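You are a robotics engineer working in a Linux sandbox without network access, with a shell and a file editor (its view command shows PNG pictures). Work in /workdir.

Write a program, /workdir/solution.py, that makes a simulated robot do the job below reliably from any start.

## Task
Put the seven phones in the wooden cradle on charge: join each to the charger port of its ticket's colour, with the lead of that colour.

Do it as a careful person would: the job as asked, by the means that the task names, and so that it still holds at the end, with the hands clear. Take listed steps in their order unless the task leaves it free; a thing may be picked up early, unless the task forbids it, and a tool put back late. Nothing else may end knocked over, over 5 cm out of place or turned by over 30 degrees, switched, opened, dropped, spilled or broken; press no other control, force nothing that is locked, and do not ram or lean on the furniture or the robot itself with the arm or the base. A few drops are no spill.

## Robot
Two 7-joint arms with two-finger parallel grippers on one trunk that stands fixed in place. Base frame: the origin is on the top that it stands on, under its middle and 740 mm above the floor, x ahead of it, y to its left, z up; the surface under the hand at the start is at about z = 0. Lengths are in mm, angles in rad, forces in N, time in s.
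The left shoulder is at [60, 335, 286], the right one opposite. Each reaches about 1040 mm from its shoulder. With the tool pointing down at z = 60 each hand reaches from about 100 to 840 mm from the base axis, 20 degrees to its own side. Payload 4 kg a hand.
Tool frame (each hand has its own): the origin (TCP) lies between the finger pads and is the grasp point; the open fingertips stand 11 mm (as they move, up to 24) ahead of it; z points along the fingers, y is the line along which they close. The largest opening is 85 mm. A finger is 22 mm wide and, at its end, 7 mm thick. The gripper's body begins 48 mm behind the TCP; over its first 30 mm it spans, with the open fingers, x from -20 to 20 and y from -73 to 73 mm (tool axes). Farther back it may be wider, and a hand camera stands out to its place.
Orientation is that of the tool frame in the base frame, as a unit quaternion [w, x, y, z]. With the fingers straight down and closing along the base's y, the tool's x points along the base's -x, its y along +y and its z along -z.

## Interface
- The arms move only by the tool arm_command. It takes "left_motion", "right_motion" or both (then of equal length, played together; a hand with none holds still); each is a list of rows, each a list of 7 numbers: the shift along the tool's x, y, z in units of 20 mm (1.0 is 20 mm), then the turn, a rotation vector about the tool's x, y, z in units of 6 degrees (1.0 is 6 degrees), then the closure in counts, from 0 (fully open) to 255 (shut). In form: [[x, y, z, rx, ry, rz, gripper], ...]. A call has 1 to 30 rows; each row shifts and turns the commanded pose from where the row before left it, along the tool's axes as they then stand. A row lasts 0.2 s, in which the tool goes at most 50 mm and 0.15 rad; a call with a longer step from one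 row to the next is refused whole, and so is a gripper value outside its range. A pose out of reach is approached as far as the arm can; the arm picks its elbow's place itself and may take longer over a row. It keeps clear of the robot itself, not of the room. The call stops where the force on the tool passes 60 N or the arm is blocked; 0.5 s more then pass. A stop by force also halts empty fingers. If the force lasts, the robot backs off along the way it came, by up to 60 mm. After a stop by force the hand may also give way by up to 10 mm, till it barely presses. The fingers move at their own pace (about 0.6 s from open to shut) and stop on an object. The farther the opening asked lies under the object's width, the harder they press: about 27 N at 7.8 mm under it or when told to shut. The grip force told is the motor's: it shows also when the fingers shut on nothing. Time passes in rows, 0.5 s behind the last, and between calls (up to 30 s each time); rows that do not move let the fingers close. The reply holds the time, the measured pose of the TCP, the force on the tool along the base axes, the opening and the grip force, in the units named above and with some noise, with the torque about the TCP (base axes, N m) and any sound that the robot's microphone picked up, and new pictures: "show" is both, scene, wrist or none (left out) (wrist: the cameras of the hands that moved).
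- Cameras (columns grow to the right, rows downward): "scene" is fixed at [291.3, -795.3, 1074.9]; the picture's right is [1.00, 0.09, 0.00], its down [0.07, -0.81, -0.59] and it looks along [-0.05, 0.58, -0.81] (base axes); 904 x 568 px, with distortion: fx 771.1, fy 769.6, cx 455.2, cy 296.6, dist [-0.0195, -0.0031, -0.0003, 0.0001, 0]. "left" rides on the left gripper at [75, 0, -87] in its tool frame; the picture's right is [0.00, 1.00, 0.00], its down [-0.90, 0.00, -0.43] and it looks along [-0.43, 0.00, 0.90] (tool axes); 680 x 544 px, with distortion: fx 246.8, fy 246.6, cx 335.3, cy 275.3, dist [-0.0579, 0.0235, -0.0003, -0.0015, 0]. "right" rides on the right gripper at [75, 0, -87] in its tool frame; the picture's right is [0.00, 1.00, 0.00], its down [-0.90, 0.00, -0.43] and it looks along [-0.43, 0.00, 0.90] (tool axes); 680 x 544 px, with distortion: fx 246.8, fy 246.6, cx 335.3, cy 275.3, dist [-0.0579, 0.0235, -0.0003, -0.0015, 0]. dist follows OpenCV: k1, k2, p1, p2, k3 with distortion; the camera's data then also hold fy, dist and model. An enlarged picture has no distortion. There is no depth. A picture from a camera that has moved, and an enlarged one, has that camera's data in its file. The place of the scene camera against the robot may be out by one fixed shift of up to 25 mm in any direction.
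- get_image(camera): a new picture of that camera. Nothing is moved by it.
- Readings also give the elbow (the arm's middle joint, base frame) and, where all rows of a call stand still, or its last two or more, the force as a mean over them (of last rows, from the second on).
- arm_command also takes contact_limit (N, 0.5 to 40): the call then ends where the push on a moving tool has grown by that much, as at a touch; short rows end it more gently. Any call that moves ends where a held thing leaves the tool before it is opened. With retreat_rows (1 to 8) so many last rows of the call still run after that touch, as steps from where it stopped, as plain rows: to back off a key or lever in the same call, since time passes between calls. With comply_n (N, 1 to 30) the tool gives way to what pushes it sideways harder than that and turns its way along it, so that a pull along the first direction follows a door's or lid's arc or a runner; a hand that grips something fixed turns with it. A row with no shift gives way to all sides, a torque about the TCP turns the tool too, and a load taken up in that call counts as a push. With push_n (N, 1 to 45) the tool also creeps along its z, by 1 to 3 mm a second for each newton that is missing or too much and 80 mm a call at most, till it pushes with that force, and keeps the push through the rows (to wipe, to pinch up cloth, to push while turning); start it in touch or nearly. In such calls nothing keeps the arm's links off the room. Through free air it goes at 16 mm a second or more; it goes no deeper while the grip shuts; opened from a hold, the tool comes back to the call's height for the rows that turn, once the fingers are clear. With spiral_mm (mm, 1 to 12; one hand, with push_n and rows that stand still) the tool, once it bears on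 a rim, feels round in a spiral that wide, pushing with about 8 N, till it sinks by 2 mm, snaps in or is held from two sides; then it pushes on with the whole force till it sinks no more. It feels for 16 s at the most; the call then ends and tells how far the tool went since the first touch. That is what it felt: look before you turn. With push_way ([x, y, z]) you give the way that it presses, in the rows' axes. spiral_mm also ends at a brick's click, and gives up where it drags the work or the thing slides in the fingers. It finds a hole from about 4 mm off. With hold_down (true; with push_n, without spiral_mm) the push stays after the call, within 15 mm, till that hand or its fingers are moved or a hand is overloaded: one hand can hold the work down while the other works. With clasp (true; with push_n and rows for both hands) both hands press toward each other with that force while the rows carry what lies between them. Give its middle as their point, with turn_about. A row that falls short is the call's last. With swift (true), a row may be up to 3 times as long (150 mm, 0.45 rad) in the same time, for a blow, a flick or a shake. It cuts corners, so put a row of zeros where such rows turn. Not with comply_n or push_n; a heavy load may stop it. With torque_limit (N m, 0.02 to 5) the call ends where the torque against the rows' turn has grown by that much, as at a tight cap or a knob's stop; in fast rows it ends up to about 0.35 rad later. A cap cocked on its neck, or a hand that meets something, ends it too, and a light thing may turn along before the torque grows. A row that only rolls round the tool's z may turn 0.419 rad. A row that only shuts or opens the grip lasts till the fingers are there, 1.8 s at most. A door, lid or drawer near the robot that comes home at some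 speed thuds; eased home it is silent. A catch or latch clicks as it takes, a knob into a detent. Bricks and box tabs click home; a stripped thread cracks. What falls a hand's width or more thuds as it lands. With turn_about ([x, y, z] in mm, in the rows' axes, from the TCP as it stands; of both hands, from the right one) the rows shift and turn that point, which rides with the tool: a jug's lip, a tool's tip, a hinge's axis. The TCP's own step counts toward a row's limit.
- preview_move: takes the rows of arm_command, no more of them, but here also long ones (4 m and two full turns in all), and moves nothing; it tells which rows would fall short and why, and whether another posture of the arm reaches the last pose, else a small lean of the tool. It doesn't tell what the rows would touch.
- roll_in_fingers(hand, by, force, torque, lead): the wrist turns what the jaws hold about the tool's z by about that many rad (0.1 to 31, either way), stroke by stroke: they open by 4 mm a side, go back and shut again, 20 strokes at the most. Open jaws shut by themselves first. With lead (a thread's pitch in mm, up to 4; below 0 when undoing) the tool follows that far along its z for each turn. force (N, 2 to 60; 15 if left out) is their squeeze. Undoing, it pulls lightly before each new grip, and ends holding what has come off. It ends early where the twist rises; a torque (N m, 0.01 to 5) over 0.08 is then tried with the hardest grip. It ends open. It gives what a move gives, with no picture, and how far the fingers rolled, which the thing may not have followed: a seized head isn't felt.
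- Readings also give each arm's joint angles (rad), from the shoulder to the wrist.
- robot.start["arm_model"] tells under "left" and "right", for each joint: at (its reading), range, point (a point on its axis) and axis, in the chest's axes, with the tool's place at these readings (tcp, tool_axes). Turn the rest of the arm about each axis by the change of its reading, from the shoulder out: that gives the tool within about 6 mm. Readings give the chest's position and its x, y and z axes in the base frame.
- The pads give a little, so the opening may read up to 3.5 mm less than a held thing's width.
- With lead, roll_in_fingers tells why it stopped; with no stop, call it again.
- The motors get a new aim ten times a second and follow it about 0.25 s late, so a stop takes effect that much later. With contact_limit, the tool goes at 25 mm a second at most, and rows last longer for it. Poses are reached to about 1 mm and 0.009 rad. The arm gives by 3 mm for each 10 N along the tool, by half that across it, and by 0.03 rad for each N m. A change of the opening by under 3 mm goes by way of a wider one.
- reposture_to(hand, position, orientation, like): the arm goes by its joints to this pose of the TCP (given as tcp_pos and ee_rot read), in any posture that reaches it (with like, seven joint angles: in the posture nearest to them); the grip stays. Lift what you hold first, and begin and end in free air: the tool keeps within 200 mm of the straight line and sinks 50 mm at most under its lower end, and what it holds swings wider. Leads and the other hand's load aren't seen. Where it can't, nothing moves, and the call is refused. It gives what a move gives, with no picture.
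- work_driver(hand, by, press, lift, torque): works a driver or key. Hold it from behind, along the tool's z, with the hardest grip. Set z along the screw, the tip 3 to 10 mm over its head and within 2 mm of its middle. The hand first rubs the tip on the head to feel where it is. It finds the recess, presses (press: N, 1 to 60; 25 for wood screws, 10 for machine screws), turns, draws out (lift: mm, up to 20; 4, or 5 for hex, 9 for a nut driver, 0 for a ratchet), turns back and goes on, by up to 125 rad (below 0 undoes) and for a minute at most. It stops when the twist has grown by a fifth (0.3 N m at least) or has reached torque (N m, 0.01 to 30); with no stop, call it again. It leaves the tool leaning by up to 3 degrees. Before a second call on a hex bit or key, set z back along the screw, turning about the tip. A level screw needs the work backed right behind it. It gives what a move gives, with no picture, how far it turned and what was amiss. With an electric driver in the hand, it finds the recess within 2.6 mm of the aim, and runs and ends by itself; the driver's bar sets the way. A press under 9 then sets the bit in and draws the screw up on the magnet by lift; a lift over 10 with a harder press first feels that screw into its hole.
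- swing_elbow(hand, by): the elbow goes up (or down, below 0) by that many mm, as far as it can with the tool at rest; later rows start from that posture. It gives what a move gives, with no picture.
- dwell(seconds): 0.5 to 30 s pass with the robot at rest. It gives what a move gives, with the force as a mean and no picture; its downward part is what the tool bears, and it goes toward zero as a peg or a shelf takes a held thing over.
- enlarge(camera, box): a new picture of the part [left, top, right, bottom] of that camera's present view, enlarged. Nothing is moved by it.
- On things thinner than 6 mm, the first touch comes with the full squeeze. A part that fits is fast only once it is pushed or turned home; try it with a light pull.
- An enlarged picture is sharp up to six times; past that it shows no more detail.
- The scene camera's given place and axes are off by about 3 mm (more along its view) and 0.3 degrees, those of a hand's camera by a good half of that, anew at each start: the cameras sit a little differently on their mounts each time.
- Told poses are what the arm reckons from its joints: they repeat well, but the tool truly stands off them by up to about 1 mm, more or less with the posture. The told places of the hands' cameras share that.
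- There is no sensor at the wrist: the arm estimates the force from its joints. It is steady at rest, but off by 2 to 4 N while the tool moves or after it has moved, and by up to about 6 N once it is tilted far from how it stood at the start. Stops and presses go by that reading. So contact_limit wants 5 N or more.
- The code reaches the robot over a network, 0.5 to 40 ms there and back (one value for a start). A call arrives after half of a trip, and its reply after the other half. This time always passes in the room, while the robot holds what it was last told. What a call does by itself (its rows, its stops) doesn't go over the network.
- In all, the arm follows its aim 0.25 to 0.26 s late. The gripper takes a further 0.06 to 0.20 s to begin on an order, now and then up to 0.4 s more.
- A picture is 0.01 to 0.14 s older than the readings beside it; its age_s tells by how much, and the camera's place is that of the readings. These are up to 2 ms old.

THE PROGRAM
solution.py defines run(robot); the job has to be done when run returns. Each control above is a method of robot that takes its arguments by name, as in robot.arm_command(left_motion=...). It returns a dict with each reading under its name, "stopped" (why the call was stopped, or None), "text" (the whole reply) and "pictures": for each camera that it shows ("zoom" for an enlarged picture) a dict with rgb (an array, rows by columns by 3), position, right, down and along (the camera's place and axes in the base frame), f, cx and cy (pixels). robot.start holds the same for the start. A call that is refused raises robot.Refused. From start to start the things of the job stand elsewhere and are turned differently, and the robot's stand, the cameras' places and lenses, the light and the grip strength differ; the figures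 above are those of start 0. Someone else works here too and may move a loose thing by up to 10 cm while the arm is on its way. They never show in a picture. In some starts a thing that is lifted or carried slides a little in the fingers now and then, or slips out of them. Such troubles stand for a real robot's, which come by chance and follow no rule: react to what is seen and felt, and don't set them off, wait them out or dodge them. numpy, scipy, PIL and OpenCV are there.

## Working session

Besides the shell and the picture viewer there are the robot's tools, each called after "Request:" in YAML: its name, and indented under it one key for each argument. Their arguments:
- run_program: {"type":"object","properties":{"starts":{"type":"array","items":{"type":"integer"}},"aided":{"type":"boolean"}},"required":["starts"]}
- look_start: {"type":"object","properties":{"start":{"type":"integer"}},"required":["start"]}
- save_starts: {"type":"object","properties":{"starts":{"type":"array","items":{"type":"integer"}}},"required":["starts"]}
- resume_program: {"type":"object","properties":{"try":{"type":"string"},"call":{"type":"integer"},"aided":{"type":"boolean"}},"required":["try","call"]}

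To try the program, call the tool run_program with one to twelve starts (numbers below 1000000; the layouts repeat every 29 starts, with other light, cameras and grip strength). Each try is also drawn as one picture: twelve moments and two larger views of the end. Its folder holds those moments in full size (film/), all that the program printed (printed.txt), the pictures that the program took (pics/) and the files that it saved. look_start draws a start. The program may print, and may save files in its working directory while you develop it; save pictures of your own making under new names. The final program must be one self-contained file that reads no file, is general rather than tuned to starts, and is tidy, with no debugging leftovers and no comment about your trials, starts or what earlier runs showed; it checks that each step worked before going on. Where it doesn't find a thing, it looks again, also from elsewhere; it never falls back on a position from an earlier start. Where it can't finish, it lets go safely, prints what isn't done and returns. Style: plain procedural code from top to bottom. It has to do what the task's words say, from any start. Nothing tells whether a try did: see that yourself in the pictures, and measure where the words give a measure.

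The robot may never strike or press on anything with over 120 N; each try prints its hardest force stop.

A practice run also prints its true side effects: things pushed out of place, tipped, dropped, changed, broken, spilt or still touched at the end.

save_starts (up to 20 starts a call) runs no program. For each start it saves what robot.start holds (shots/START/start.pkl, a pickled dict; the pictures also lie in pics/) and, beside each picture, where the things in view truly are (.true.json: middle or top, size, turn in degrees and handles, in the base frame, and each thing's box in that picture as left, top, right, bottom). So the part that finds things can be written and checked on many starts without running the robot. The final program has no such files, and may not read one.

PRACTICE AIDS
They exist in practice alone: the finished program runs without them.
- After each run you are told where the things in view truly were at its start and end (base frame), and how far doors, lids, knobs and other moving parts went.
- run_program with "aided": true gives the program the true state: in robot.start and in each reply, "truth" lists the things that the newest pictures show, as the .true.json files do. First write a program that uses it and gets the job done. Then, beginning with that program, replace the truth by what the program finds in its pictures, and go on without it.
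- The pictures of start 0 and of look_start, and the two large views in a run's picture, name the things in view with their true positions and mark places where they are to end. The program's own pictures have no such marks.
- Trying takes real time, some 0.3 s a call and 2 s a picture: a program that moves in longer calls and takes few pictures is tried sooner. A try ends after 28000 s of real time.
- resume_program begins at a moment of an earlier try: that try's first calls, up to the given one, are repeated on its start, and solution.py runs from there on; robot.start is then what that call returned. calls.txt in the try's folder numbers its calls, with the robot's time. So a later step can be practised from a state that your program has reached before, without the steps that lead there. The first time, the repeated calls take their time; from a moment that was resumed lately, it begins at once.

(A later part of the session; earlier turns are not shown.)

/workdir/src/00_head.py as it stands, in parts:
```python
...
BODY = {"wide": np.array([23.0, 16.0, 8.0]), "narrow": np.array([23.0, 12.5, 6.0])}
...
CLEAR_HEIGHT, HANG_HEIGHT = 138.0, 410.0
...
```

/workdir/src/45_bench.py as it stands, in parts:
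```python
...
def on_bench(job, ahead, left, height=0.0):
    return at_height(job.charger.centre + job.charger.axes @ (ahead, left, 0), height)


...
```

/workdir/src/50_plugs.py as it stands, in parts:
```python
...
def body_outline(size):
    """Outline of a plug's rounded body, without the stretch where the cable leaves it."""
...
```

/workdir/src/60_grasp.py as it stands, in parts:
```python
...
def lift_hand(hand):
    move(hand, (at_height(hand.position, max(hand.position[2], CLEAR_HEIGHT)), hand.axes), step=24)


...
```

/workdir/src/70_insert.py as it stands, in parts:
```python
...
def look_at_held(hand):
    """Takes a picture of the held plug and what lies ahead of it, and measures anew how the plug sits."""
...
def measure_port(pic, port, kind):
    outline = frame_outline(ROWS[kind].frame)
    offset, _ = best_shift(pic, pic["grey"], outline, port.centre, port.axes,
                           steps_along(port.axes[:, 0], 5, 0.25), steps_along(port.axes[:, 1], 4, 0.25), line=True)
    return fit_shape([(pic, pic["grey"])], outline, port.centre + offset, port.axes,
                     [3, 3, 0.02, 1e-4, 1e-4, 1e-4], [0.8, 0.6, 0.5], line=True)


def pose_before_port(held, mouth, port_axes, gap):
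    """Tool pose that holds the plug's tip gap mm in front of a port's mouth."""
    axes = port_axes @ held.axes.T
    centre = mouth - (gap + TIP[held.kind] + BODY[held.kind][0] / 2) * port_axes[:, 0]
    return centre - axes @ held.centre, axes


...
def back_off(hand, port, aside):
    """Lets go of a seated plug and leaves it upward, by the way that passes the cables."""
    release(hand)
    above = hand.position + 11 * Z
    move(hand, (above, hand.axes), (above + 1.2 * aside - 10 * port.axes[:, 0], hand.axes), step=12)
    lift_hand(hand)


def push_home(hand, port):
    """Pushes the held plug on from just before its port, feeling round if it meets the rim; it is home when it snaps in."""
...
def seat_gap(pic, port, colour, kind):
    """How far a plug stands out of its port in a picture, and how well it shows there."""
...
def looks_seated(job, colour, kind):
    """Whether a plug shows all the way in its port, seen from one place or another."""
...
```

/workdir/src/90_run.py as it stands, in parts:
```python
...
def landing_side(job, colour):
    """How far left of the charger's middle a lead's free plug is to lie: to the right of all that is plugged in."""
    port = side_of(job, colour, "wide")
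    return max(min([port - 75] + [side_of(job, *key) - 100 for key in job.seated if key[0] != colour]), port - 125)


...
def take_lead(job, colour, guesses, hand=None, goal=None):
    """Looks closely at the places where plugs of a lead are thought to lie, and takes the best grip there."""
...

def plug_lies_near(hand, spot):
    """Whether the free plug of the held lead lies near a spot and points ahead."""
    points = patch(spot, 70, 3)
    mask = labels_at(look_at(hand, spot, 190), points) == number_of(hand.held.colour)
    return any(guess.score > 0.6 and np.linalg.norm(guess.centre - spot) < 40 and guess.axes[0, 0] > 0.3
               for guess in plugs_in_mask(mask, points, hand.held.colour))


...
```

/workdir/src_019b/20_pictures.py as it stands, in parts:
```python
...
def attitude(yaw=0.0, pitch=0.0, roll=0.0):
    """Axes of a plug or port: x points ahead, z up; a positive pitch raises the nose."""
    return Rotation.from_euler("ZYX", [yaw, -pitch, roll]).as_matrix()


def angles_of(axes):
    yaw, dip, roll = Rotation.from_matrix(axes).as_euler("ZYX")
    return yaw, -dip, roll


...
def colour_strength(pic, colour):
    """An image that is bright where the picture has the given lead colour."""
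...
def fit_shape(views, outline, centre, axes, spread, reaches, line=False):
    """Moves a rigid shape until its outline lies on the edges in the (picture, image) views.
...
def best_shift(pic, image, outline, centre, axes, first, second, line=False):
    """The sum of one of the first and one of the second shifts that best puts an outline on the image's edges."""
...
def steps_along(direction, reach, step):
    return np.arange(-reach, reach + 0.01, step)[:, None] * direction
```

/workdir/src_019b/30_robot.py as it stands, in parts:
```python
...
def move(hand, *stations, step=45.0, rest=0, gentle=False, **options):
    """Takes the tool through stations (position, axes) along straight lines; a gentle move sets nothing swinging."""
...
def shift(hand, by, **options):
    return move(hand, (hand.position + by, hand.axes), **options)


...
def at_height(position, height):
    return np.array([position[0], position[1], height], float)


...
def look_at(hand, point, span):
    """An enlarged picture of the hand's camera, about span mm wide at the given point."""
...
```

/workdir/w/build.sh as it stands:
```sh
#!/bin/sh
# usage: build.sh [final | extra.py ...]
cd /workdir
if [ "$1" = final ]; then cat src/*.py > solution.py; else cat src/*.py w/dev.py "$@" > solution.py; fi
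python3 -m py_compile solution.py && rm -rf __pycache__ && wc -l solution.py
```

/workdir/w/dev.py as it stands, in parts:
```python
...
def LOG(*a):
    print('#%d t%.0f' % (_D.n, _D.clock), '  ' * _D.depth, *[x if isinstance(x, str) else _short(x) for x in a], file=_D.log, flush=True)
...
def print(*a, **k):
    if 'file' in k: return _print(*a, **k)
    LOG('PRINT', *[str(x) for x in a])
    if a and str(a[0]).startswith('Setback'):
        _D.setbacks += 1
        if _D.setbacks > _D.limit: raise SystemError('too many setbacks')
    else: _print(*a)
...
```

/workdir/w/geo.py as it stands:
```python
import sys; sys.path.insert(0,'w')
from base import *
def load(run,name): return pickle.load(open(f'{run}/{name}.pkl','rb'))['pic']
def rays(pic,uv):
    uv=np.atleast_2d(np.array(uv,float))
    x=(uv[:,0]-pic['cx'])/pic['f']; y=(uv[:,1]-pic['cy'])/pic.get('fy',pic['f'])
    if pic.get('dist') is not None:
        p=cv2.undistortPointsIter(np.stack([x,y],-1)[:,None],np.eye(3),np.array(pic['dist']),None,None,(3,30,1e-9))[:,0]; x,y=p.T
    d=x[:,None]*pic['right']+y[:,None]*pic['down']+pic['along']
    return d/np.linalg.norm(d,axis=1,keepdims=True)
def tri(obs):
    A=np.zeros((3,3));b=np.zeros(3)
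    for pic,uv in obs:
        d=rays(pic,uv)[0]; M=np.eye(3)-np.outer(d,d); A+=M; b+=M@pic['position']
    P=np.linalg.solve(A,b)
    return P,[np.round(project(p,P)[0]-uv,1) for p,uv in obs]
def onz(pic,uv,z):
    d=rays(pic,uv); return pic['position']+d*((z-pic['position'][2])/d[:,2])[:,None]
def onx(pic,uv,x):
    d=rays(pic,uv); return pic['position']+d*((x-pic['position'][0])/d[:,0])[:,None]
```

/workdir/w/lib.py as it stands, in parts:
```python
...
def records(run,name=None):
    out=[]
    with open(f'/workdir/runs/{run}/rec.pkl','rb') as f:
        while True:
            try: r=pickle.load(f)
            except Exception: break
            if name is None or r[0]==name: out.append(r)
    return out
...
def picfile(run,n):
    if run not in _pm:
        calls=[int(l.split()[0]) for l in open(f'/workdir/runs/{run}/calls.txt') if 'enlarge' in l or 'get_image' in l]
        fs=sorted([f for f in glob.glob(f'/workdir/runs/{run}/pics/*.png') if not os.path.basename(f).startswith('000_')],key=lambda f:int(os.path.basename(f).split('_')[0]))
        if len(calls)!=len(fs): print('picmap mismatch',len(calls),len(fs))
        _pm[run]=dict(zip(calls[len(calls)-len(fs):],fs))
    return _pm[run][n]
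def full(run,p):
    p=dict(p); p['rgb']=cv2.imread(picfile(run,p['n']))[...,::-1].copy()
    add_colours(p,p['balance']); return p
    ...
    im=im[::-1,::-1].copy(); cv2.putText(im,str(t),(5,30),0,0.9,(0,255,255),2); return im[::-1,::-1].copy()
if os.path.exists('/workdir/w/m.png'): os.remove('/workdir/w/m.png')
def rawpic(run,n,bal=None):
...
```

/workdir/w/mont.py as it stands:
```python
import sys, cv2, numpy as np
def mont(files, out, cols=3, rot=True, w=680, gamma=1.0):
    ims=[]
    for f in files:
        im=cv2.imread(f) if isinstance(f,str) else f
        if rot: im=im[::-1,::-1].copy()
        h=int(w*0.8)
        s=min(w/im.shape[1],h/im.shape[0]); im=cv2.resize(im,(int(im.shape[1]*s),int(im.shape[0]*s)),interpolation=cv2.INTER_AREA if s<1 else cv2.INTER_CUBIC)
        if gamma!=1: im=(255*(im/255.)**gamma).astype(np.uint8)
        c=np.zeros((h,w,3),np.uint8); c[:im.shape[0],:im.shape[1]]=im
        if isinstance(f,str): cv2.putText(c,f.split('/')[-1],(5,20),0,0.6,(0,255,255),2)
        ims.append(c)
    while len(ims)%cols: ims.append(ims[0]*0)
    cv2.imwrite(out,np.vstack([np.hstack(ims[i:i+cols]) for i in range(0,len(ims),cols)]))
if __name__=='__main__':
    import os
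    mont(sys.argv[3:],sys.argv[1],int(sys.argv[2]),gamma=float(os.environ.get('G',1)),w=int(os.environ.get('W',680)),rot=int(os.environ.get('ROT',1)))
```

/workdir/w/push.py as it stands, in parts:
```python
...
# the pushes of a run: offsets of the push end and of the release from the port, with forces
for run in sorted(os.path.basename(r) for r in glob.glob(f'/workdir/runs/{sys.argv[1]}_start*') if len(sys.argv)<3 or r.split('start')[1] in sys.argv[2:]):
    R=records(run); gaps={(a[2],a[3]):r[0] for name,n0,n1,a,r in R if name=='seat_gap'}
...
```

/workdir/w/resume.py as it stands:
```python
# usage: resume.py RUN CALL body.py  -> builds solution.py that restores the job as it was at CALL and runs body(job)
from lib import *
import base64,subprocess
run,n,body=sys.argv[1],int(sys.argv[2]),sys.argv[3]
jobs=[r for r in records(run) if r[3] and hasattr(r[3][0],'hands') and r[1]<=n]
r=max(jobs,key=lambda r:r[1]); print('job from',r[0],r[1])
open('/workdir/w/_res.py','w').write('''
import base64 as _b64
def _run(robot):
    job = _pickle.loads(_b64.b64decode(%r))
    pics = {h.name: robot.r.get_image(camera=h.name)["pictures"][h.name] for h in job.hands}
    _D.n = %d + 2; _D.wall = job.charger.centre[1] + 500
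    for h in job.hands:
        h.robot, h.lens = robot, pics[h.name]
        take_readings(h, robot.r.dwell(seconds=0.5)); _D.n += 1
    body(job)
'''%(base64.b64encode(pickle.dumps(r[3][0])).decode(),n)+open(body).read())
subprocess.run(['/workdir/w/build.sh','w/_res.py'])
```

```bash
cd /workdir && cat > w/e23.py <<'E'
def body(job):
    hand = job.hands[0]; robot = hand.robot
    def gap(kind):
        port = job.ports['yellow', kind]
        pic = look_at(hand, port.centre - 12 * X, 66)
        g, s = seat_gap(pic, port, 'yellow', kind)
        return g
    def step(kind, d, pic=False):
        r = shift(hand, np.array(d, float), rest=3)
        snd = [l for l in r['text'].split('\n') if 'heard' in l]
        port = job.ports['yellow', kind]
        LOG('STEP', kind, np.array(d), hand.position - port.centre, 'F', hand.force, ' '.join(snd), ('gap %.2f' % gap(kind)) if pic else '')
    def probe(kind):
        step(kind, (0, 0, 0), True)
        for n in (6, 9, 12):
            for i in range(n): step(kind, (-1, 0, 0), i >= 2)
            for i in range(n): step(kind, (1, 0, 0), i % 2 == 1 or i == n - 1)
            LOG('-----')
    probe('wide')
    for d in (1, 1, 1, 1, -1, -1, -1, -1): step('wide', (0, d, 0), True)
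    step('wide', (-1.5, 0, 0), True)
    job.seated.add(('yellow', 'wide'))
    back_off(hand, job.ports['yellow', 'wide'], np.zeros(3))
    looks_seated(job, 'yellow', 'wide')
    hand = take_lead(job, 'yellow', [SimpleNamespace(centre=on_bench(job, -55, landing_side(job, 'yellow'), 3), axes=attitude(-0.4))], goal=job.ports['yellow', 'narrow'].centre)
    port = job.ports['yellow', 'narrow']
    position, axes = pose_before_port(hand.held, port.centre, port.axes, 8)
    lift_hand(hand); move(hand, (at_height(position, CLEAR_HEIGHT), axes), (position, axes), step=24, rest=2)
    mouth, _, share = measure_port(look_at_held(hand), port, 'narrow')
    move(hand, pose_before_port(hand.held, mouth + 0.3 * Z, port.axes, 6), step=10, rest=1)
    LOG('PUSH', push_home(hand, port))
    probe('narrow')
E
cd w && python3 resume.py 022_start104 104 e23.py; grep -E "^ *10[3-5] " ../runs/022_start104/calls.txt | cut -c1-200
```

```text
1411 solution.py
job from way_past_cables 100
103 181.9 s arm_command
104 184.2 s arm_command
105 184.9 s arm_command
```

Request:
resume_program:
  try: "022_start104"
  call: 104

```text
start 104: the program crashed; ended at 295 s after 124 calls; force stops 0; side effects: none; picture: runs/023_start104/film.png
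truly, at the start (base frame, mm): blue charging lead middle [265.0, 9.0, 2.0]; blue wide plug middle [362.0, 22.0, 4.0], turned -94.0 degrees; blue narrow plug middle [358.0, -18.0, 4.0], turned -94.0 degrees; yellow charging lead middle [279.0, 153.0, 2.0]; yellow wide plug middle [361.0, 195.0, 4.0], turned -64.0 degrees; yellow narrow plug middle [378.0, 158.0, 4.0], turned -64.0 degrees; red charging lead middle [198.0, 112.0, 2.0]; red wide plug middle [296.0, 108.0, 4.0], turned -104.0 degrees; red narrow plug middle [285.0, 69.0, 4.0], turned -104.0 degrees; white charging lead middle [270.0, -165.0, 2.0]; white wide plug middle [360.0, -125.0, 4.0], turned -78.0 degrees; white narrow plug middle [367.0, -165.0, 4.0], turned -78.0 degrees; green charging lead middle [182.0, -233.0, 2.0]; green wide plug middle [275.0, -203.0, 4.0], turned -84.0 degrees; green narrow plug middle [277.0, -243.0, 4.0], turned -84.0 degrees; purple charging lead middle [250.0, -70.0, 2.0]
truly, at the end (base frame, mm): blue charging lead middle [536.0, 308.0, 2.0]; blue wide plug middle [516.0, 408.0, 4.0], turned -1.0 degrees; blue narrow plug middle [572.0, 397.0, 4.0], turned -6.0 degrees; yellow charging lead middle [278.0, 86.0, 9.0]; yellow wide plug middle [389.0, 80.0, 26.0], turned -90.0 degrees; yellow narrow plug middle [317.0, -4.0, 4.0], turned -120.0 degrees; red charging lead middle [627.0, 307.0, 2.0]; red wide plug middle [608.0, 409.0, 4.0], turned -2.0 degrees; red narrow plug middle [674.0, 393.0, 4.0], turned -13.0 degrees; white charging lead middle [270.0, -165.0, 2.0]; white wide plug middle [360.0, -125.0, 4.0], turned -78.0 degrees; white narrow plug middle [367.0, -165.0, 4.0], turned -78.0 degrees; green narrow plug middle [277.0, -243.0, 4.0], turned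 -84.0 degrees; purple charging lead middle [250.0, -70.0, 2.0]; purple wide plug middle [346.0, -50.0, 4.0], turned -90.0 degrees; purple narrow plug middle [344.0, -90.0, 4.0], turned -90.0 degrees
Traceback (most recent call last):
  File "solution.py", line 1367, in run
    try: _run(_Robot(robot)); robot.enlarge(camera='scene', box=[400, 60, 760, 400])
         ~~~~^^^^^^^^^^^^^^^
  File "solution.py", line 1379, in _run
    body(job)
    ~~~~^^^^^
  File "solution.py", line 1404, in body
    hand = take_lead(job, 'yellow', [SimpleNamespace(centre=on_bench(job, -55, landing_side(job, 'yellow'), 3), axes=attitude(-0.4))], goal=job.ports['yellow', 'narrow'].centre)
  File "solution.py", line 1117, in take_lead
    grip = plan_grip(job, looker, plugs_in_views(job, pics, colour, guess.centre), clutter_in_views(pics, guess.centre))
  File "solution.py", line 1321, in g
    try: r = f(*a, **k)
             ~^^^^^^^^^
  File "solution.py", line 863, in plan_grip
    grip.score += 6 * (job.leads[grip.held.colour].twisted and grip.held.width == CABLE)
                       ^^^^^^^^^
AttributeError: 'types.SimpleNamespace' object has no attribute 'leads'
```

```bash
cd /workdir && grep -E "STEP|-----" runs/023_start104/log.txt | cut -c1-170 | sed -e 's/STEP wide//' -e 's/  */ /g'
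```

```text
#110 t188 [0 0 0] [-13.35 0.04 20.2 ] F [-9.9 -0.4 3.2] gap 0.52
#111 t189 [-1 0 0] [-13.35 0.04 20.2 ] F [-9.2 -0.6 2.7] 
#112 t191 [-1 0 0] [-13.35 0.04 20.2 ] F [-7.8 -0.4 2.3] 
#114 t192 [-1 0 0] [-13.35 0.04 20.2 ] F [-5.9 -0.9 -0.4] gap 0.31
#116 t194 [-1 0 0] [-13.45 0.04 20.2 ] F [-4.5 -0.9 -1. ] gap 0.56
#118 t195 [-1 0 0] [-13.45 0.04 20.1 ] F [-3.1 -1.2 -1.8] gap 0.58
#120 t197 [-1 0 0] [-13.45 0.04 20.1 ] F [-0.5 -1.4 -3.8] gap 0.61
#121 t198 [1 0 0] [-13.45 0.04 20.1 ] F [-3. -1.1 -2.6] 
#123 t200 [1 0 0] [-13.45 0.04 20.2 ] F [-4.7 -1.2 -2.1] gap 0.32
#124 t201 [1 0 0] [-13.35 0.04 20.2 ] F [-6.2 -1.1 -1.4] 
#126 t203 [1 0 0] [-13.35 0.04 20.2 ] F [-8.4 -0.7 1.3] gap 0.18
#127 t204 [1 0 0] [-13.25 0.04 20.2 ] F [-9.4 -1.1 -0.4] 
#129 t206 [1 0 0] [-13.25 0.04 20.2 ] F [-11.5 -0.8 2.3] gap 0.25
#129 t206 -----
#130 t207 [-1 0 0] [-13.25 0.04 20.2 ] F [-10.1 -0.4 2.1] 
#131 t208 [-1 0 0] [-13.35 0.04 20.2 ] F [-8.9 -0.8 1.5] 
#133 t210 [-1 0 0] [-13.35 0.04 20.2 ] F [-6.7 -1. -1.5] gap 0.59
#135 t212 [-1 0 0] [-13.35 0.04 20.1 ] F [-6. -0.2 0.2] gap 0.41
#137 t213 [-1 0 0] [-13.35 0.04 20.1 ] F [-3.9 -0.7 -2.4] gap 0.50
#139 t215 [-1 0 0] [-13.45 0.04 20.1 ] F [-1.5 -0.6 -3.2] gap 0.25
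#141 t216 [-1 0 0] [-13.45 0.04 20.1 ] F [ 1.4 -1.1 -4.1] gap 0.46
#143 t218 [-1 0 0] [-13.55 0.04 20.1 ] F [ 3.2 -1.3 -5.1] gap 0.14
#145 t220 [-1 0 0] [-13.65 0.04 20. ] F [ 5.2 -1.8 -5.7] gap 0.21
#146 t221 [1 0 0] [-13.55 0.04 20.1 ] F [ 3.4 -1.6 -4.8] 
#148 t222 [1 0 0] [-13.55 0.04 20.1 ] F [ 2.2 -1.5 -4.1] gap 0.21
#149 t224 [1 0 0] [-13.55 0.04 20.1 ] F [-0.2 -1.1 -3.3] 
#151 t225 [1 0 0] [-13.45 0.04 20.1 ] F [-3.2 -0.6 -2.6] gap 0.47
#152 t227 [1 0 0] [-13.45 0.04 20.2 ] F [-4.8 -0.5 -2.1] 
#154 t228 [1 0 0] [-13.35 0.04 20.2 ] F [-6.4 -0.5 -1.3] gap 0.53
#155 t230 [1 0 0] [-13.35 0.04 20.2 ] F [-8.9 0.1 1.3] 
#157 t231 [1 0 0] [-13.35 0.04 20.2 ] F [-10.3 -0.7 1.7] gap 0.47
#159 t233 [1 0 0] [-13.25 0.04 20.2 ] F [-12.1 -0.5 2.5] gap 0.10
#159 t233 -----
#160 t234 [-1 0 0] [-13.25 0.04 20.2 ] F [-10.1 -0.8 1.8] 
#161 t236 [-1 0 0] [-13.35 0.04 20.2 ] F [-8.6 -0.7 0.9] 
#163 t237 [-1 0 0] [-13.35 0.04 20.2 ] F [-7. -0.4 0.4] gap 0.44
#165 t239 [-1 0 0] [-13.35 0.04 20.2 ] F [-4.9 -1. -2.4] gap 0.42
#167 t240 [-1 0 0] [-13.35 0.04 20.2 ] F [-3.2 -1.2 -3.1] gap 0.37
#169 t242 [-1 0 0] [-13.45 0.04 20.1 ] F [-0.6 -1.5 -4.2] gap 0.44
#171 t244 [-1 0 0] [-13.55 0.04 20.1 ] F [ 2.5 -1.6 -4.9] gap 0.44
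#173 t245 [-1 0 0] [-13.55 0.04 20.1 ] F [ 4.2 -1.9 -5.5] gap 0.55
#175 t247 [-1 0 0] [-13.55 0.04 20. ] F [ 6.2 -2.3 -5.7] gap 0.57
#177 t248 [-1 0 0] [-13.65 0.14 20. ] F [ 7.7 -2.4 -6.6] gap 0.42
#179 t250 [-1 0 0] [-14.55 0.14 20.2 ] F [ 8.1 0.6 -5.8] gap 1.63
#181 t252 [-1 0 0] [-15.45 0.44 20.1 ] F [ 8.5 0. -5.9] gap 1.97
#182 t253 [1 0 0] [-15.45 0.34 20.2 ] F [ 6.9 1. -4.6] 
#184 t255 [1 0 0] [-15.45 0.44 20.2 ] F [ 5.7 -0.7 -4.4] gap 2.03
#185 t256 [1 0 0] [-15.45 0.44 20.2 ] F [ 4.3 -0.3 -4.1] 
#187 t258 [1 0 0] [-15.35 0.44 20.2 ] F [ 2.2 -0.3 -3.1] gap 2.04
#188 t259 [1 0 0] [-15.35 0.44 20.3 ] F [-1.7 -0.5 -2.3] 
#190 t260 [1 0 0] [-15.35 0.44 20.3 ] F [-3.8 -0.2 -0.1] gap 2.18
#191 t262 [1 0 0] [-15.25 0.44 20.3 ] F [-5.3 0. 0.9] 
#193 t263 [1 0 0] [-15.15 0.44 20.3 ] F [-6.6 0.5 1.3] gap 2.19
#194 t265 [1 0 0] [-15.15 0.44 20.3 ] F [-6.6 0.5 1.2] 
#196 t266 [1 0 0] [-13.85 0.04 20.3 ] F [-6.6 0.3 1.4] gap 0.31
#197 t268 [1 0 0] [-13.55 0.04 20.3 ] F [-7.1 0.4 1.6] 
#199 t269 [1 0 0] [-13.45 0.04 20.4 ] F [-9. -0.1 2.1] gap 0.35
#199 t269 -----
#201 t271 [0 1 0] [-13.45 0.14 20.4 ] F [-9.3 -1.4 2.1] gap 0.44
#203 t273 [0 1 0] [-13.45 0.14 20.4 ] F [-9.7 -3. 1.7] gap 0.34
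#205 t274 [0 1 0] [-13.45 0.24 20.4 ] F [-9.8 -5. 1.2] gap 0.32
#207 t276 [0 1 0] [-13.45 0.34 20.4 ] F [-10.2 -6.5 0.8] gap 0.34
#209 t277 [ 0 -1 0] [-13.45 0.34 20.4 ] F [-10.2 -4.9 1.3] gap 0.34
#211 t279 [ 0 -1 0] [-13.45 0.24 20.4 ] F [-10.4 -3.5 2.2] gap 0.57
#213 t281 [ 0 -1 0] [-13.35 0.14 20.4 ] F [-10.6 -2.2 2.3] gap 0.36
#215 t282 [ 0 -1 0] [-13.35 0.04 20.4 ] F [-10.2 -0.8 2.9] gap 0.43
#217 t284 [-1.5 0. 0. ] [-13.45 0.04 20.3 ] F [-7.4 -0.4 1.3] gap 0.38
```

```bash
cd /workdir/w && cat > t_land.py <<'E'
from lib import *
L=[]
for run in sorted(os.path.basename(r) for r in glob.glob(f'/workdir/runs/{sys.argv[1]}_start*')):
    for name,n0,n1,a,r in records(run,'plug_lies_near'):
        im=cv2.imread(picfile(run,n1))[::-1,::-1].copy(); im=cv2.resize(im,(200,160),interpolation=cv2.INTER_AREA)
        cv2.putText(im,f'{run[9:]} {n1} {a[0].name[0]} {"" if r else "NO"}',(2,155),0,0.5,(0,255,255),1); L.append(im)
while len(L)%9: L.append(np.zeros_like(L[0]))
cv2.imwrite('/workdir/w/m.png',np.vstack([np.hstack(L[i:i+9]) for i in range(0,len(L),9)]))
E
python3 t_land.py 022
```

```text
(no output)
```

View /workdir/w/m.png

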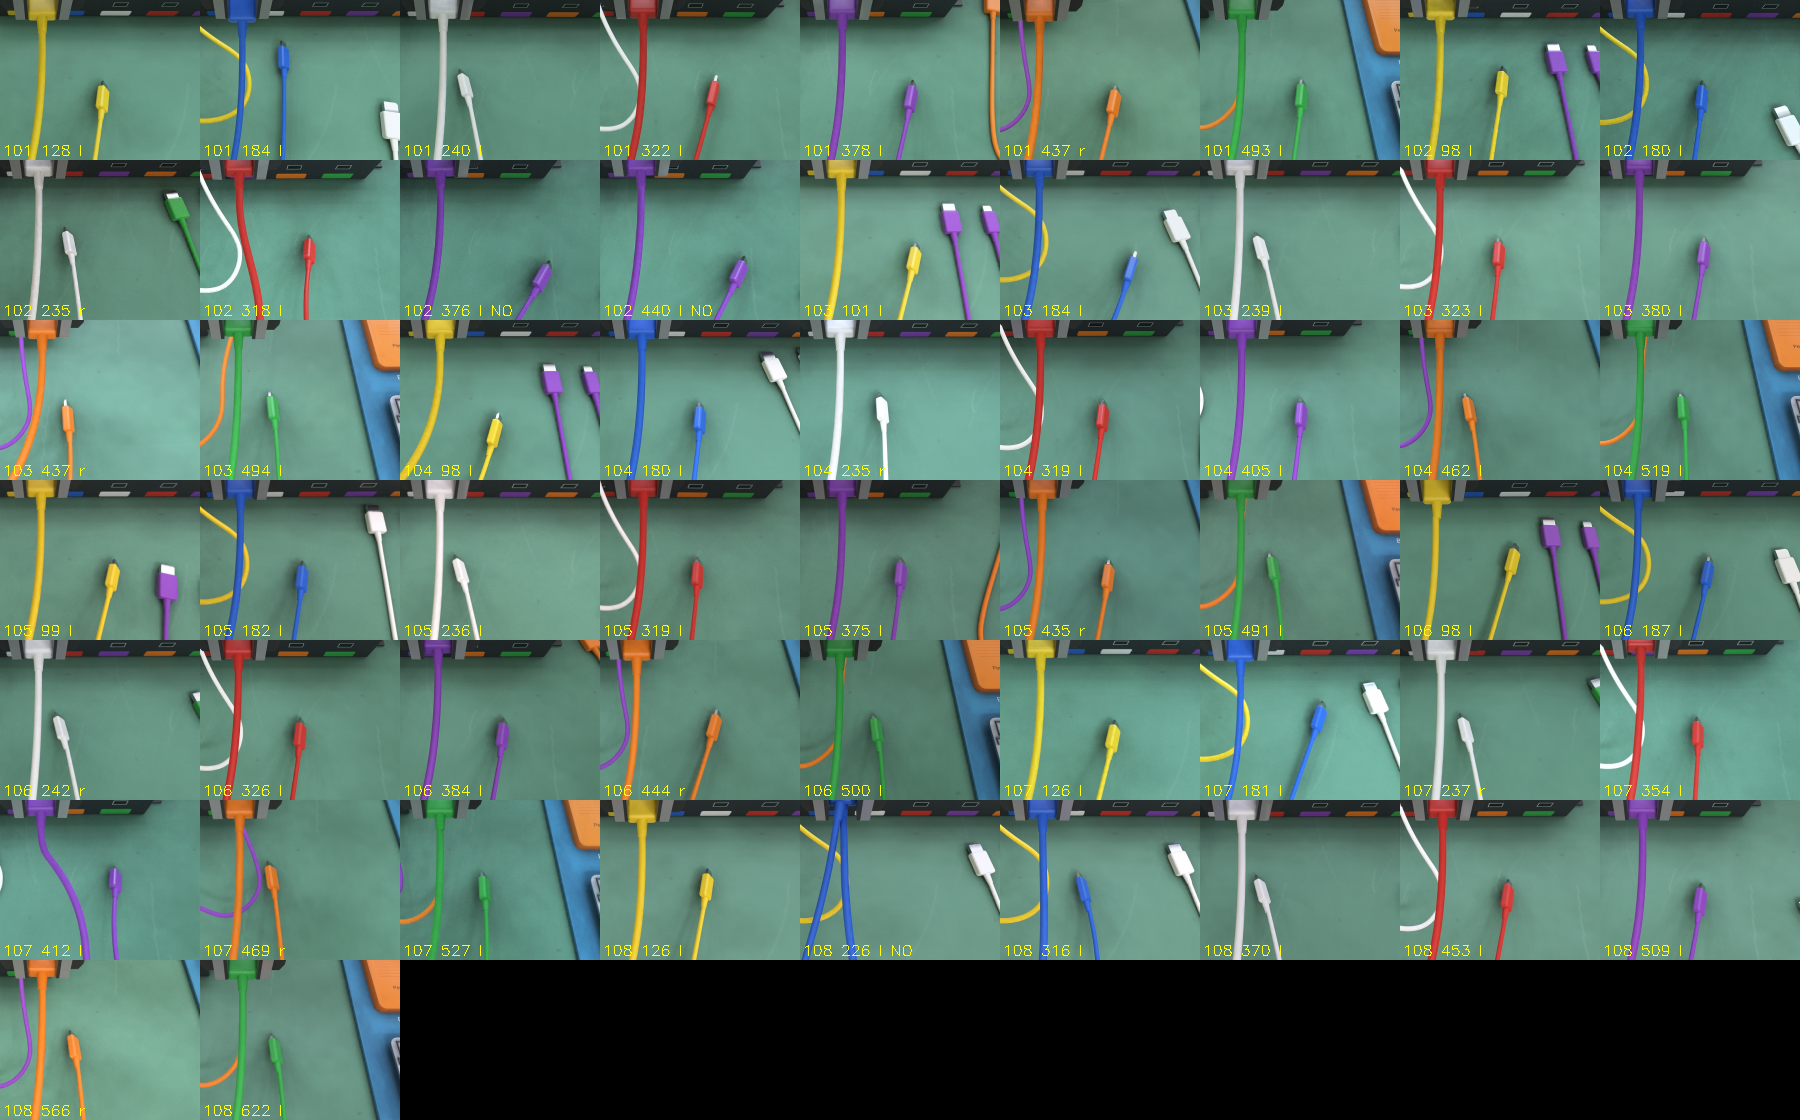

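```bash
cd /workdir && awk -F'[# ]' '($2>=366 && $2<=376) || ($2>=494 && $2<=503)' runs/022_start102/log.txt | cut -c1-200; grep -E "^(36[6-9]|37[0-6]) " runs/022_start102/calls.txt; grep -E "^(39[5-9]|40[0-5]) " runs/022_start104/calls.txt;  awk -F'[# ]' '($2>=63 && $2<=110) || ($2>=157 && $2<=305)' runs/022_start108/log.txt | grep -vE "= None|map_bench" | cut -c1-250
```

```text
#366 t605      picked w 16.10
#376 t632      plug_lies_near  = False
#376 t632      free_strip  = 235.43
#376 t632      >lay_out left 235.43
#376 t632        >lay_aside left 235.43
#494 t872      picked w 16.10
#503 t899      >plug_in left
366 605.2 s arm_command
367 606.3 s arm_command
368 609.2 s arm_command
369 612.5 s arm_command
370 615.0 s arm_command
371 617.7 s arm_command
372 622.2 s arm_command
373 625.0 s arm_command
374 629.3 s arm_command
375 632.4 s arm_command
376 632.4 s enlarge
395 660.5 s arm_command
396 661.6 s arm_command
397 664.5 s arm_command
398 667.9 s arm_command
399 670.4 s arm_command
400 673.1 s arm_command
401 677.6 s arm_command
402 680.3 s arm_command
403 684.6 s arm_command
404 687.8 s arm_command
405 687.8 s enlarge
#63 t103    >lay_aside left 146.14
#73 t133      move left [517.7 558.8  25.3] F [-0.2 -1.1  0.5] w 16.10 
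#75 t136  >work_on yellow
#81 t144    lead_in_the_way  = blue
#81 t144    free_strip  = 55.14
#81 t144    guesses_on  = (<blue wide [306.47 155.92   3.  ] ypr[42. -0.  0.] score=0.96>, <blue narrow [313.47 137.92   3.  ] ypr[12. -0.  0.] score=0.92>, <blue narrow [282.47 131.92   3.  ] ypr[-132.   -0.    0.] score=0.63>)
#87 t149    plugs_in_views  = (<blue narrow [312.66 138.1    4.43] ypr[12.6 -2.8 -0.2] score=0.54>, <blue wide [307.58 157.69   4.86] ypr[42.1  2.   4.7] score=0.53>)
#87 t149    plan_grip  = <position=[278.66 130.65  24.2 ] ypr[-26.4  -0.    0. ] opening=10.60 held=<blue wide width=3.60 ready=False [-37.93   0.    20.2 ] ypr[ 0. -0.  0.]> room=1.08 score=2.38>
#89 t154      move left [278.7 131.3  24.3] F [-0.3  0.2 -0.9] w 10.80 
#90 t156    picked w 3.10
#91 t156    >lay_aside left 55.14
#100 t183      move left [414.  521.7  26.2] F [ 0.8 -0.6  0.9] w 3.10 
#102 t186  >work_on yellow
#103 t188      move left [439.2 526.9 330.3] F [ 0.5 -1.1 -0.2] w 85.20 heard: thud
#108 t194    >start_lead  yellow
#108 t194      guesses_on  = (<yellow wide [297.47 335.92   3.  ] ypr[-24.  -0.   0.] score=1.00>, <yellow narrow [280.47 299.92   3.  ] ypr[-24.  -0.   0.] score=1.00>)
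#158 t272      plug_in  = True
#158 t272  >work_on blue
#164 t282    >start_lead  blue
#164 t282      guesses_on  = (<blue wide [406.47 559.92   3.  ] ypr[108.  -0.   0.] score=0.97>, <blue narrow [427.47 558.92   3.  ] ypr[84. -0.  0.] score=0.95>, <blue narrow [422.47 514.92   3.  ] ypr[78. -0.  0.] score=0.62>)
#170 t288      plugs_in_views  = (<blue narrow [426.47 558.14   3.4 ] ypr[81.5 -3.2 -1.9] score=0.68>, <blue wide [405.96 558.23   4.54] ypr[113.4   4.9   0.6] score=0.64>)
#170 t288      plan_grip  = <position=[421.17 523.62  24.2 ] ypr[-101.3   -0.     0. ] opening=10.60 held=<blue wide width=3.60 ready=False [-36.91   0.    20.2 ] ypr[ 0. -0.  0.]> room=0.79 score=2.11>
#172 t293        move left [420.9 523.8  25.6] F [-0.1 -2.6  6.7] w 10.80 
#173 t294      picked w 3.10
#174 t295      free_strip  = -55.86
#174 t295      >lay_out left -55.86
#174 t295        >lay_aside left -55.86
#183 t320          move left [304.3 523.9  27.7] F [-0.3  1.8  5.5] w 2.90 
#185 t324  >work_on blue
#191 t332    >start_lead  blue
#191 t332      guesses_on  = (<blue wide [299.47 559.92   3.  ] ypr[102.  -0.   0.] score=0.98>, <blue narrow [303.47 525.92   3.  ] ypr[-84.  -0.   0.] score=0.77>)
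#197 t339      plugs_in_views  = (<blue wide [301.46 557.39  12.83] ypr[88.1  6.4  3.6] score=0.40>)
#197 t339      plan_grip  = <position=[301.13 547.39  32.03] ypr[-88.1  -0.    0. ] opening=23.47 held=<blue wide width=16.00 ready=True [-10.   -0.   19.2] ypr[ 0.   6.4 -0. ]> room=2.50 score=6.50>
#199 t343        move left [302.2 547.2  32.4] F [ 1.5  0.7 -0.8] w 23.60 
#201 t346  PRINT Setback: the grip on the blue lead missed
#202 t347  >work_on blue
#208 t355    >start_lead  blue
#208 t355      guesses_on  = (<blue wide [299.47 558.92   3.  ] ypr[102.  -0.   0.] score=0.98>)
#214 t362      plugs_in_views  = (<blue wide [298.37 560.61   4.62] ypr[107.3  -0.7   2.9] score=0.50>)
#214 t362      plan_grip  = <position=[301.34 551.06  24.7 ] ypr[-107.3   -0.     0. ] opening=23.00 held=<blue wide width=16.00 ready=True [-10.   -0.   20.7] ypr[ 0. -0.  0.]> room=2.50 score=5.62>
#216 t366        move left [302.  550.7  24.1] F [ 0.2 -1.1  0.1] w 23.20 
#217 t368      picked w 16.10
#226 t393      plug_lies_near  = False
#226 t393      free_strip  = 55.14
#226 t393      >lay_out left 55.14
#226 t393        >lay_aside left 55.14
#235 t420          move left [425.5 550.8  26.2] F [-1.  -0.4 -1.4] w 16.10 
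#237 t422  >work_on blue
#243 t430    >start_lead  blue
#243 t430      guesses_on  = (<blue wide [426.47 558.92   3.  ] ypr[90. -0.  0.] score=0.87>)
#249 t437      plugs_in_views  = (<blue narrow [427.07 555.41  12.68] ypr[79.3 10.  -1.2] score=0.43>)
#249 t437      plan_grip  = <position=[418.72 512.92  26.4 ] ypr[-79.2  -0.    0. ] opening=7.60 held=<blue narrow width=3.60 ready=False [-43.3   -0.    13.72] ypr[-0. 10.  0.]> room=0.30 score=5.26>
#251 t442        move left [419.4 513.   27.1] F [0.4 0.1 3.6] w 8.40 
#252 t443      picked w 2.90
#253 t444      free_strip  = -30.86
#253 t444      >lay_out left -30.86
#253 t444        >lay_aside left -30.86
#262 t469          move left [407.9 517.5  25.8] F [-1.   0.   0.9] w 2.90 
#264 t472  >work_on blue
#270 t480    >start_lead  blue
#270 t480      guesses_on  = (<blue narrow [311.47 516.92   3.  ] ypr[144.  -0.   0.] score=0.85>, <blue narrow [434.47 413.92   3.  ] ypr[-42.  -0.   0.] score=0.76>, <blue narrow [404.47 559.92   3.  ] ypr[90. -0.  0.] score=0.70>)
#276 t488      plugs_in_views  = (<blue wide [314.63 516.72   7.94] ypr[142.7   1.1 -88. ] score=0.59>)
#276 t488      plan_grip  = <position=[341.05 497.76  26.44] ypr[-146.4   -0.     0. ] opening=10.60 held=<blue wide width=3.60 ready=False [-32.5  -0.   18.5] ypr[ 0.   1.1 -0. ]> room=2.50 score=3.87>
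#278 t492        move left [341.3 498.1  26.3] F [ 1.2 -0.4 -0.5] w 10.30 
#279 t493      picked w 2.40
#280 t494      free_strip  = 55.14
#280 t494      >lay_out left 55.14
#280 t494        >lay_aside left 55.14
#289 t520          move left [413.9 527.8  25.8] F [-0.5 -0.1  0.1] w 2.40 
#291 t523  >work_on blue
#297 t531    >start_lead  blue
#297 t531      guesses_on  = (<blue wide [418.47 558.92   3.  ] ypr[78. -0.  0.] score=1.00>, <blue narrow [489.47 528.92   3.  ] ypr[72. -0.  0.] score=1.00>)
#303 t538      plugs_in_views  = (<blue wide [417.38 558.27   4.16] ypr[78.7 -3.3  0.6] score=0.67>)
#303 t538      plan_grip  = <position=[416.79 555.33  24.7 ] ypr[-78.7  -0.    0. ] opening=23.00 held=<blue wide width=16.00 ready=True [-3.  -0.  20.7] ypr[ 0. -0.  0.]> room=2.50 score=7.20>
#305 t542        move left [416.9 556.   24.2] F [-0.9  0.   0.8] w 23.20 
```

```bash
cd /workdir/w && python3 v.py 4 022s108:81,87,160,170,187,197,204,214,239,249,266,276
```

```text
(no output)
```

View /workdir/w/m.png

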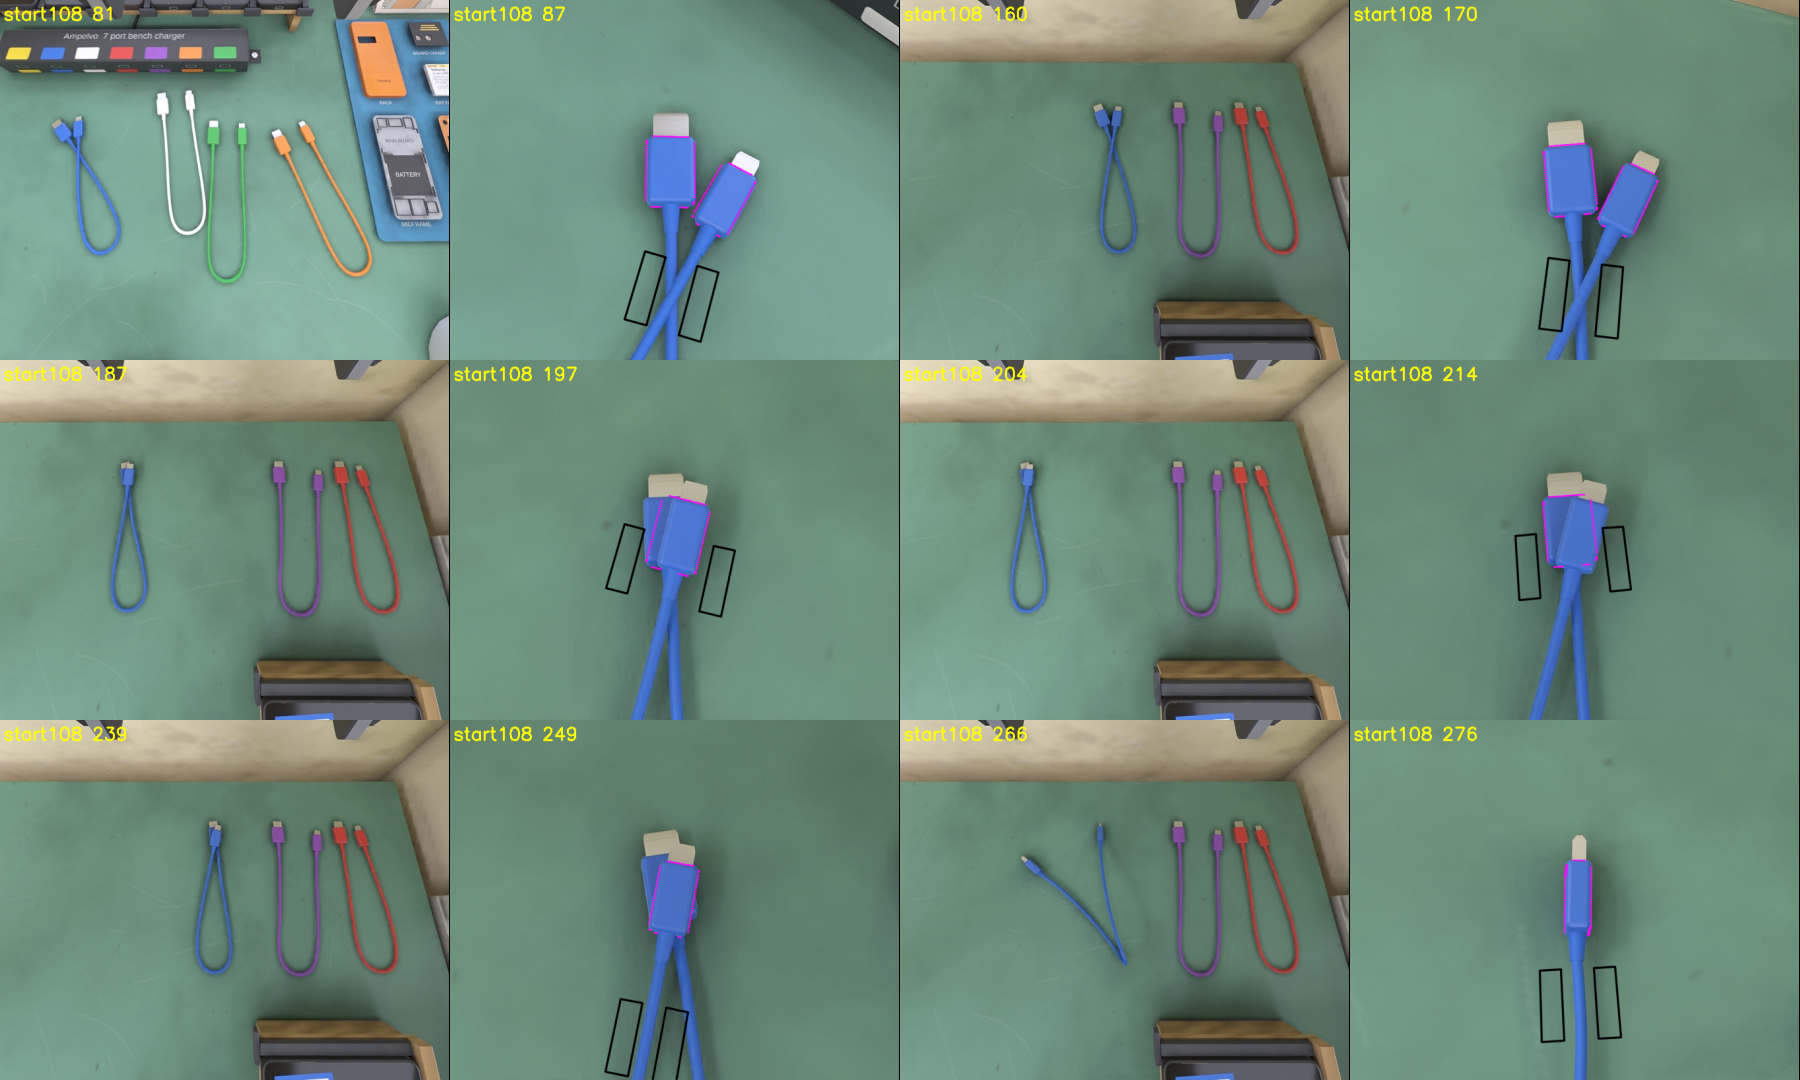

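```bash
cd /workdir && cp -r src src_022 && cat w/ed.py && cat w/t_plan.py && cd w && cat > t_seat.py <<'E'
from lib import *
for run in sorted(os.path.basename(r) for r in glob.glob(f'/workdir/runs/{sys.argv[1]}_start*')):
    out=[]
    for name,n0,n1,a,r in records(run,'seat_gap'):
        pic=full(run,a[0]); port,colour,kind=a[1:]
        outline, image = body_outline(BODY[kind]), colour_strength(pic, colour)
        home = port.centre - BODY[kind][0] / 2 * port.axes[:, 0]
        offset, _ = best_shift(pic, image, outline, home - 4 * port.axes[:, 0], port.axes,
                           steps_along(port.axes[:, 0], 6, 0.4), steps_along(port.axes[:, 1], 2.4, 0.4))
        centre, axes, share = fit_shape([(pic, image)], outline, home - 4 * port.axes[:, 0] + offset, port.axes,
                                 [3, 2, 0.01, 0.01, 0.01, 0.1], [1.2, 0.8, 0.6,0.6])
        out.append('%s%s %.1f/%.1f'%(colour[0],kind[0],(home - centre) @ port.axes[:, 0],np.degrees(angles_of(port.axes.T@axes)[0])))
    print(run[9:],' '.join(out))
E
python3 t_seat.py 022
```

```text
def sub(f,*pairs):
    f='/workdir/'+f; s=open(f).read()
    for a,b in zip(pairs[::2],pairs[1::2]):
        assert a in s,(f,a)
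        s=s.replace(a,b)
    open(f,'w').write(s)
def between(f,a,b,new):
    f='/workdir/'+f; s=open(f).read(); i=s.index(a); j=s.index(b,i+1) if b else len(s)
    open(f,'w').write(s[:i]+new+s[j:])
from lib import *
def case(run,n):
    f=f'/tmp/case_{run}_{n}.pkl'
    R=records(run)
    pics=[full(run,r[4]) for r in R if r[0]=='pic' and r[1]<=n][-3:]
    r=[r for r in R if r[0]=='plugs_in_views' and r[2]==n][0]
    job,_,colour,spot=r[3]
    hand=[h for h in job.hands if h.name==pics[0]['hand']][0]
    return job,hand,pics,r[4],spot,colour
def top(job,plugs,cl,spot,g,S=5):
    im=np.full((136*S,136*S,3),60,np.uint8)
    P=lambda p:(int((68-(p[1]-spot[1]))*S),int((68-(p[0]-spot[0]))*S))
    for i in np.argsort(cl.points[:,2]):
        z=cl.points[i,2]; c=PAL[cl.numbers[i]].astype(int)
        cv2.circle(im,P(cl.points[i]),int(cl.radii[i]*S),tuple(int(v) for v in (c*(0.5 if z<6 else 1))),-1 if z<12 else 1)
    if g is not None:
        for s in (-1,1):
            c=[g.position+g.axes@(u,s*(g.opening/2+v),FINGERTIP) for u,v in ((-11,0),(11,0),(11,7),(-11,7))]
            cv2.polylines(im,[np.array([P(p) for p in c])],True,(255,255,255),2)
    return im[::-1,::-1].copy()
if __name__=='__main__':
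    L=[]
    for a in sys.argv[1:]:
        run,ns=a.split(':'); run=run.replace('s','_start')
        for n in map(int,ns.split(',')):
            job,hand,pics,plugs,spot,colour=case(run,n); cl=clutter_in_views(pics,spot)
            g=plan_grip(job,hand,plugs,cl)
            print(a[:6],n,'None' if g is None else '%s w%.0f r%d room%.1f z%.1f'%(g.held.kind[0],g.held.width,g.held.ready,g.room,g.position[2]),[ (p.kind[0],max([round(x.room,1) for x in grips_on_body(job,hand,p,cl)])) for p in plugs])
            L+=[tag(bgr(pics[2]),f'{a[:6]} {n}'),top(job,plugs,cl,spot,g)[68:68+545]]
    mont(L,'/workdir/w/m.png',4,w=450)
101 bn -1.5/-0.1 yn -1.0/-0.3 yw -1.0/-0.7 bw 0.5/-4.7 rn -0.7/-0.4 ww -0.3/-0.8 rw -0.0/-0.5 wn -0.3/-0.9 pw 0.6/-0.5 gn -0.1/-0.2 ow 0.7/-0.3 gw 0.1/-0.0 pn -1.0/-0.3 on -0.4/-0.2
102 
103 bn -1.3/0.1 yn -1.1/0.2 yw -0.8/-0.1 bw -0.8/-0.1 rn -1.5/-0.0 ww -0.7/-0.2 wn -0.9/-0.8 rw -0.7/-0.1 pw -0.8/-0.1 gn -1.6/0.0 ow -0.6/0.1 gw -0.5/-0.0 pn -1.1/-0.2 on -1.0/-0.1
104 bn -0.6/0.2 yn -0.9/0.3 yw 0.1/0.2 bw -0.5/0.0 rn -0.9/0.2 ww 0.4/0.3 wn -0.5/-0.8 rw 1.6/-0.2 pw 1.1/0.4 gn -0.8/0.1 ow 0.5/1.0 gw -0.4/0.5 pn -1.0/-0.3 on -0.9/0.2
105 bn -0.9/0.2 yn -0.4/-0.0 yw -0.5/-0.5 bw -0.1/-0.2 rn -0.4/-0.2 ww 0.1/-0.3 rw 0.0/-0.3 wn -0.1/-0.9 pw -0.3/0.4 gn -0.9/-0.2 ow -0.2/0.1 gw 1.3/0.1 pn -0.7/-0.7 on -0.5/-0.3
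106 bn -0.9/0.2 yn -0.8/0.4 yw 1.1/-0.7 bw -0.5/-0.1 rn -1.2/0.2 ww -0.6/-0.0 wn -0.6/-0.3 rw -0.4/-0.0 pw -0.4/0.1 gn -0.8/0.3 ow -0.4/0.6 gw -0.8/0.2 pn -0.9/0.1 on -0.9/0.1
107 bn -1.0/0.3 yn -1.4/0.3 yw -1.5/0.2 bw -0.8/-3.3 rn -1.7/0.0 ww -0.2/0.3 wn -0.6/-0.2 rw -0.5/-0.2 pw -0.9/0.4 gn -1.2/0.2 ow -0.9/0.4 gw -1.0/-0.2 pn 0.2/5.2 on -0.8/-0.7
108 bn -2.3/-0.0 yn -1.3/-0.1 yw -1.1/-0.2 bw -0.9/-0.1 rn -1.5/-0.1 ww -0.7/-0.2 rw -1.0/-0.1 wn -1.0/-0.8 pw -0.7/0.2 gn -1.5/-0.2 ow -0.9/0.3 gw -0.4/0.4 pn -0.8/-0.5 on -0.9/-0.3
```

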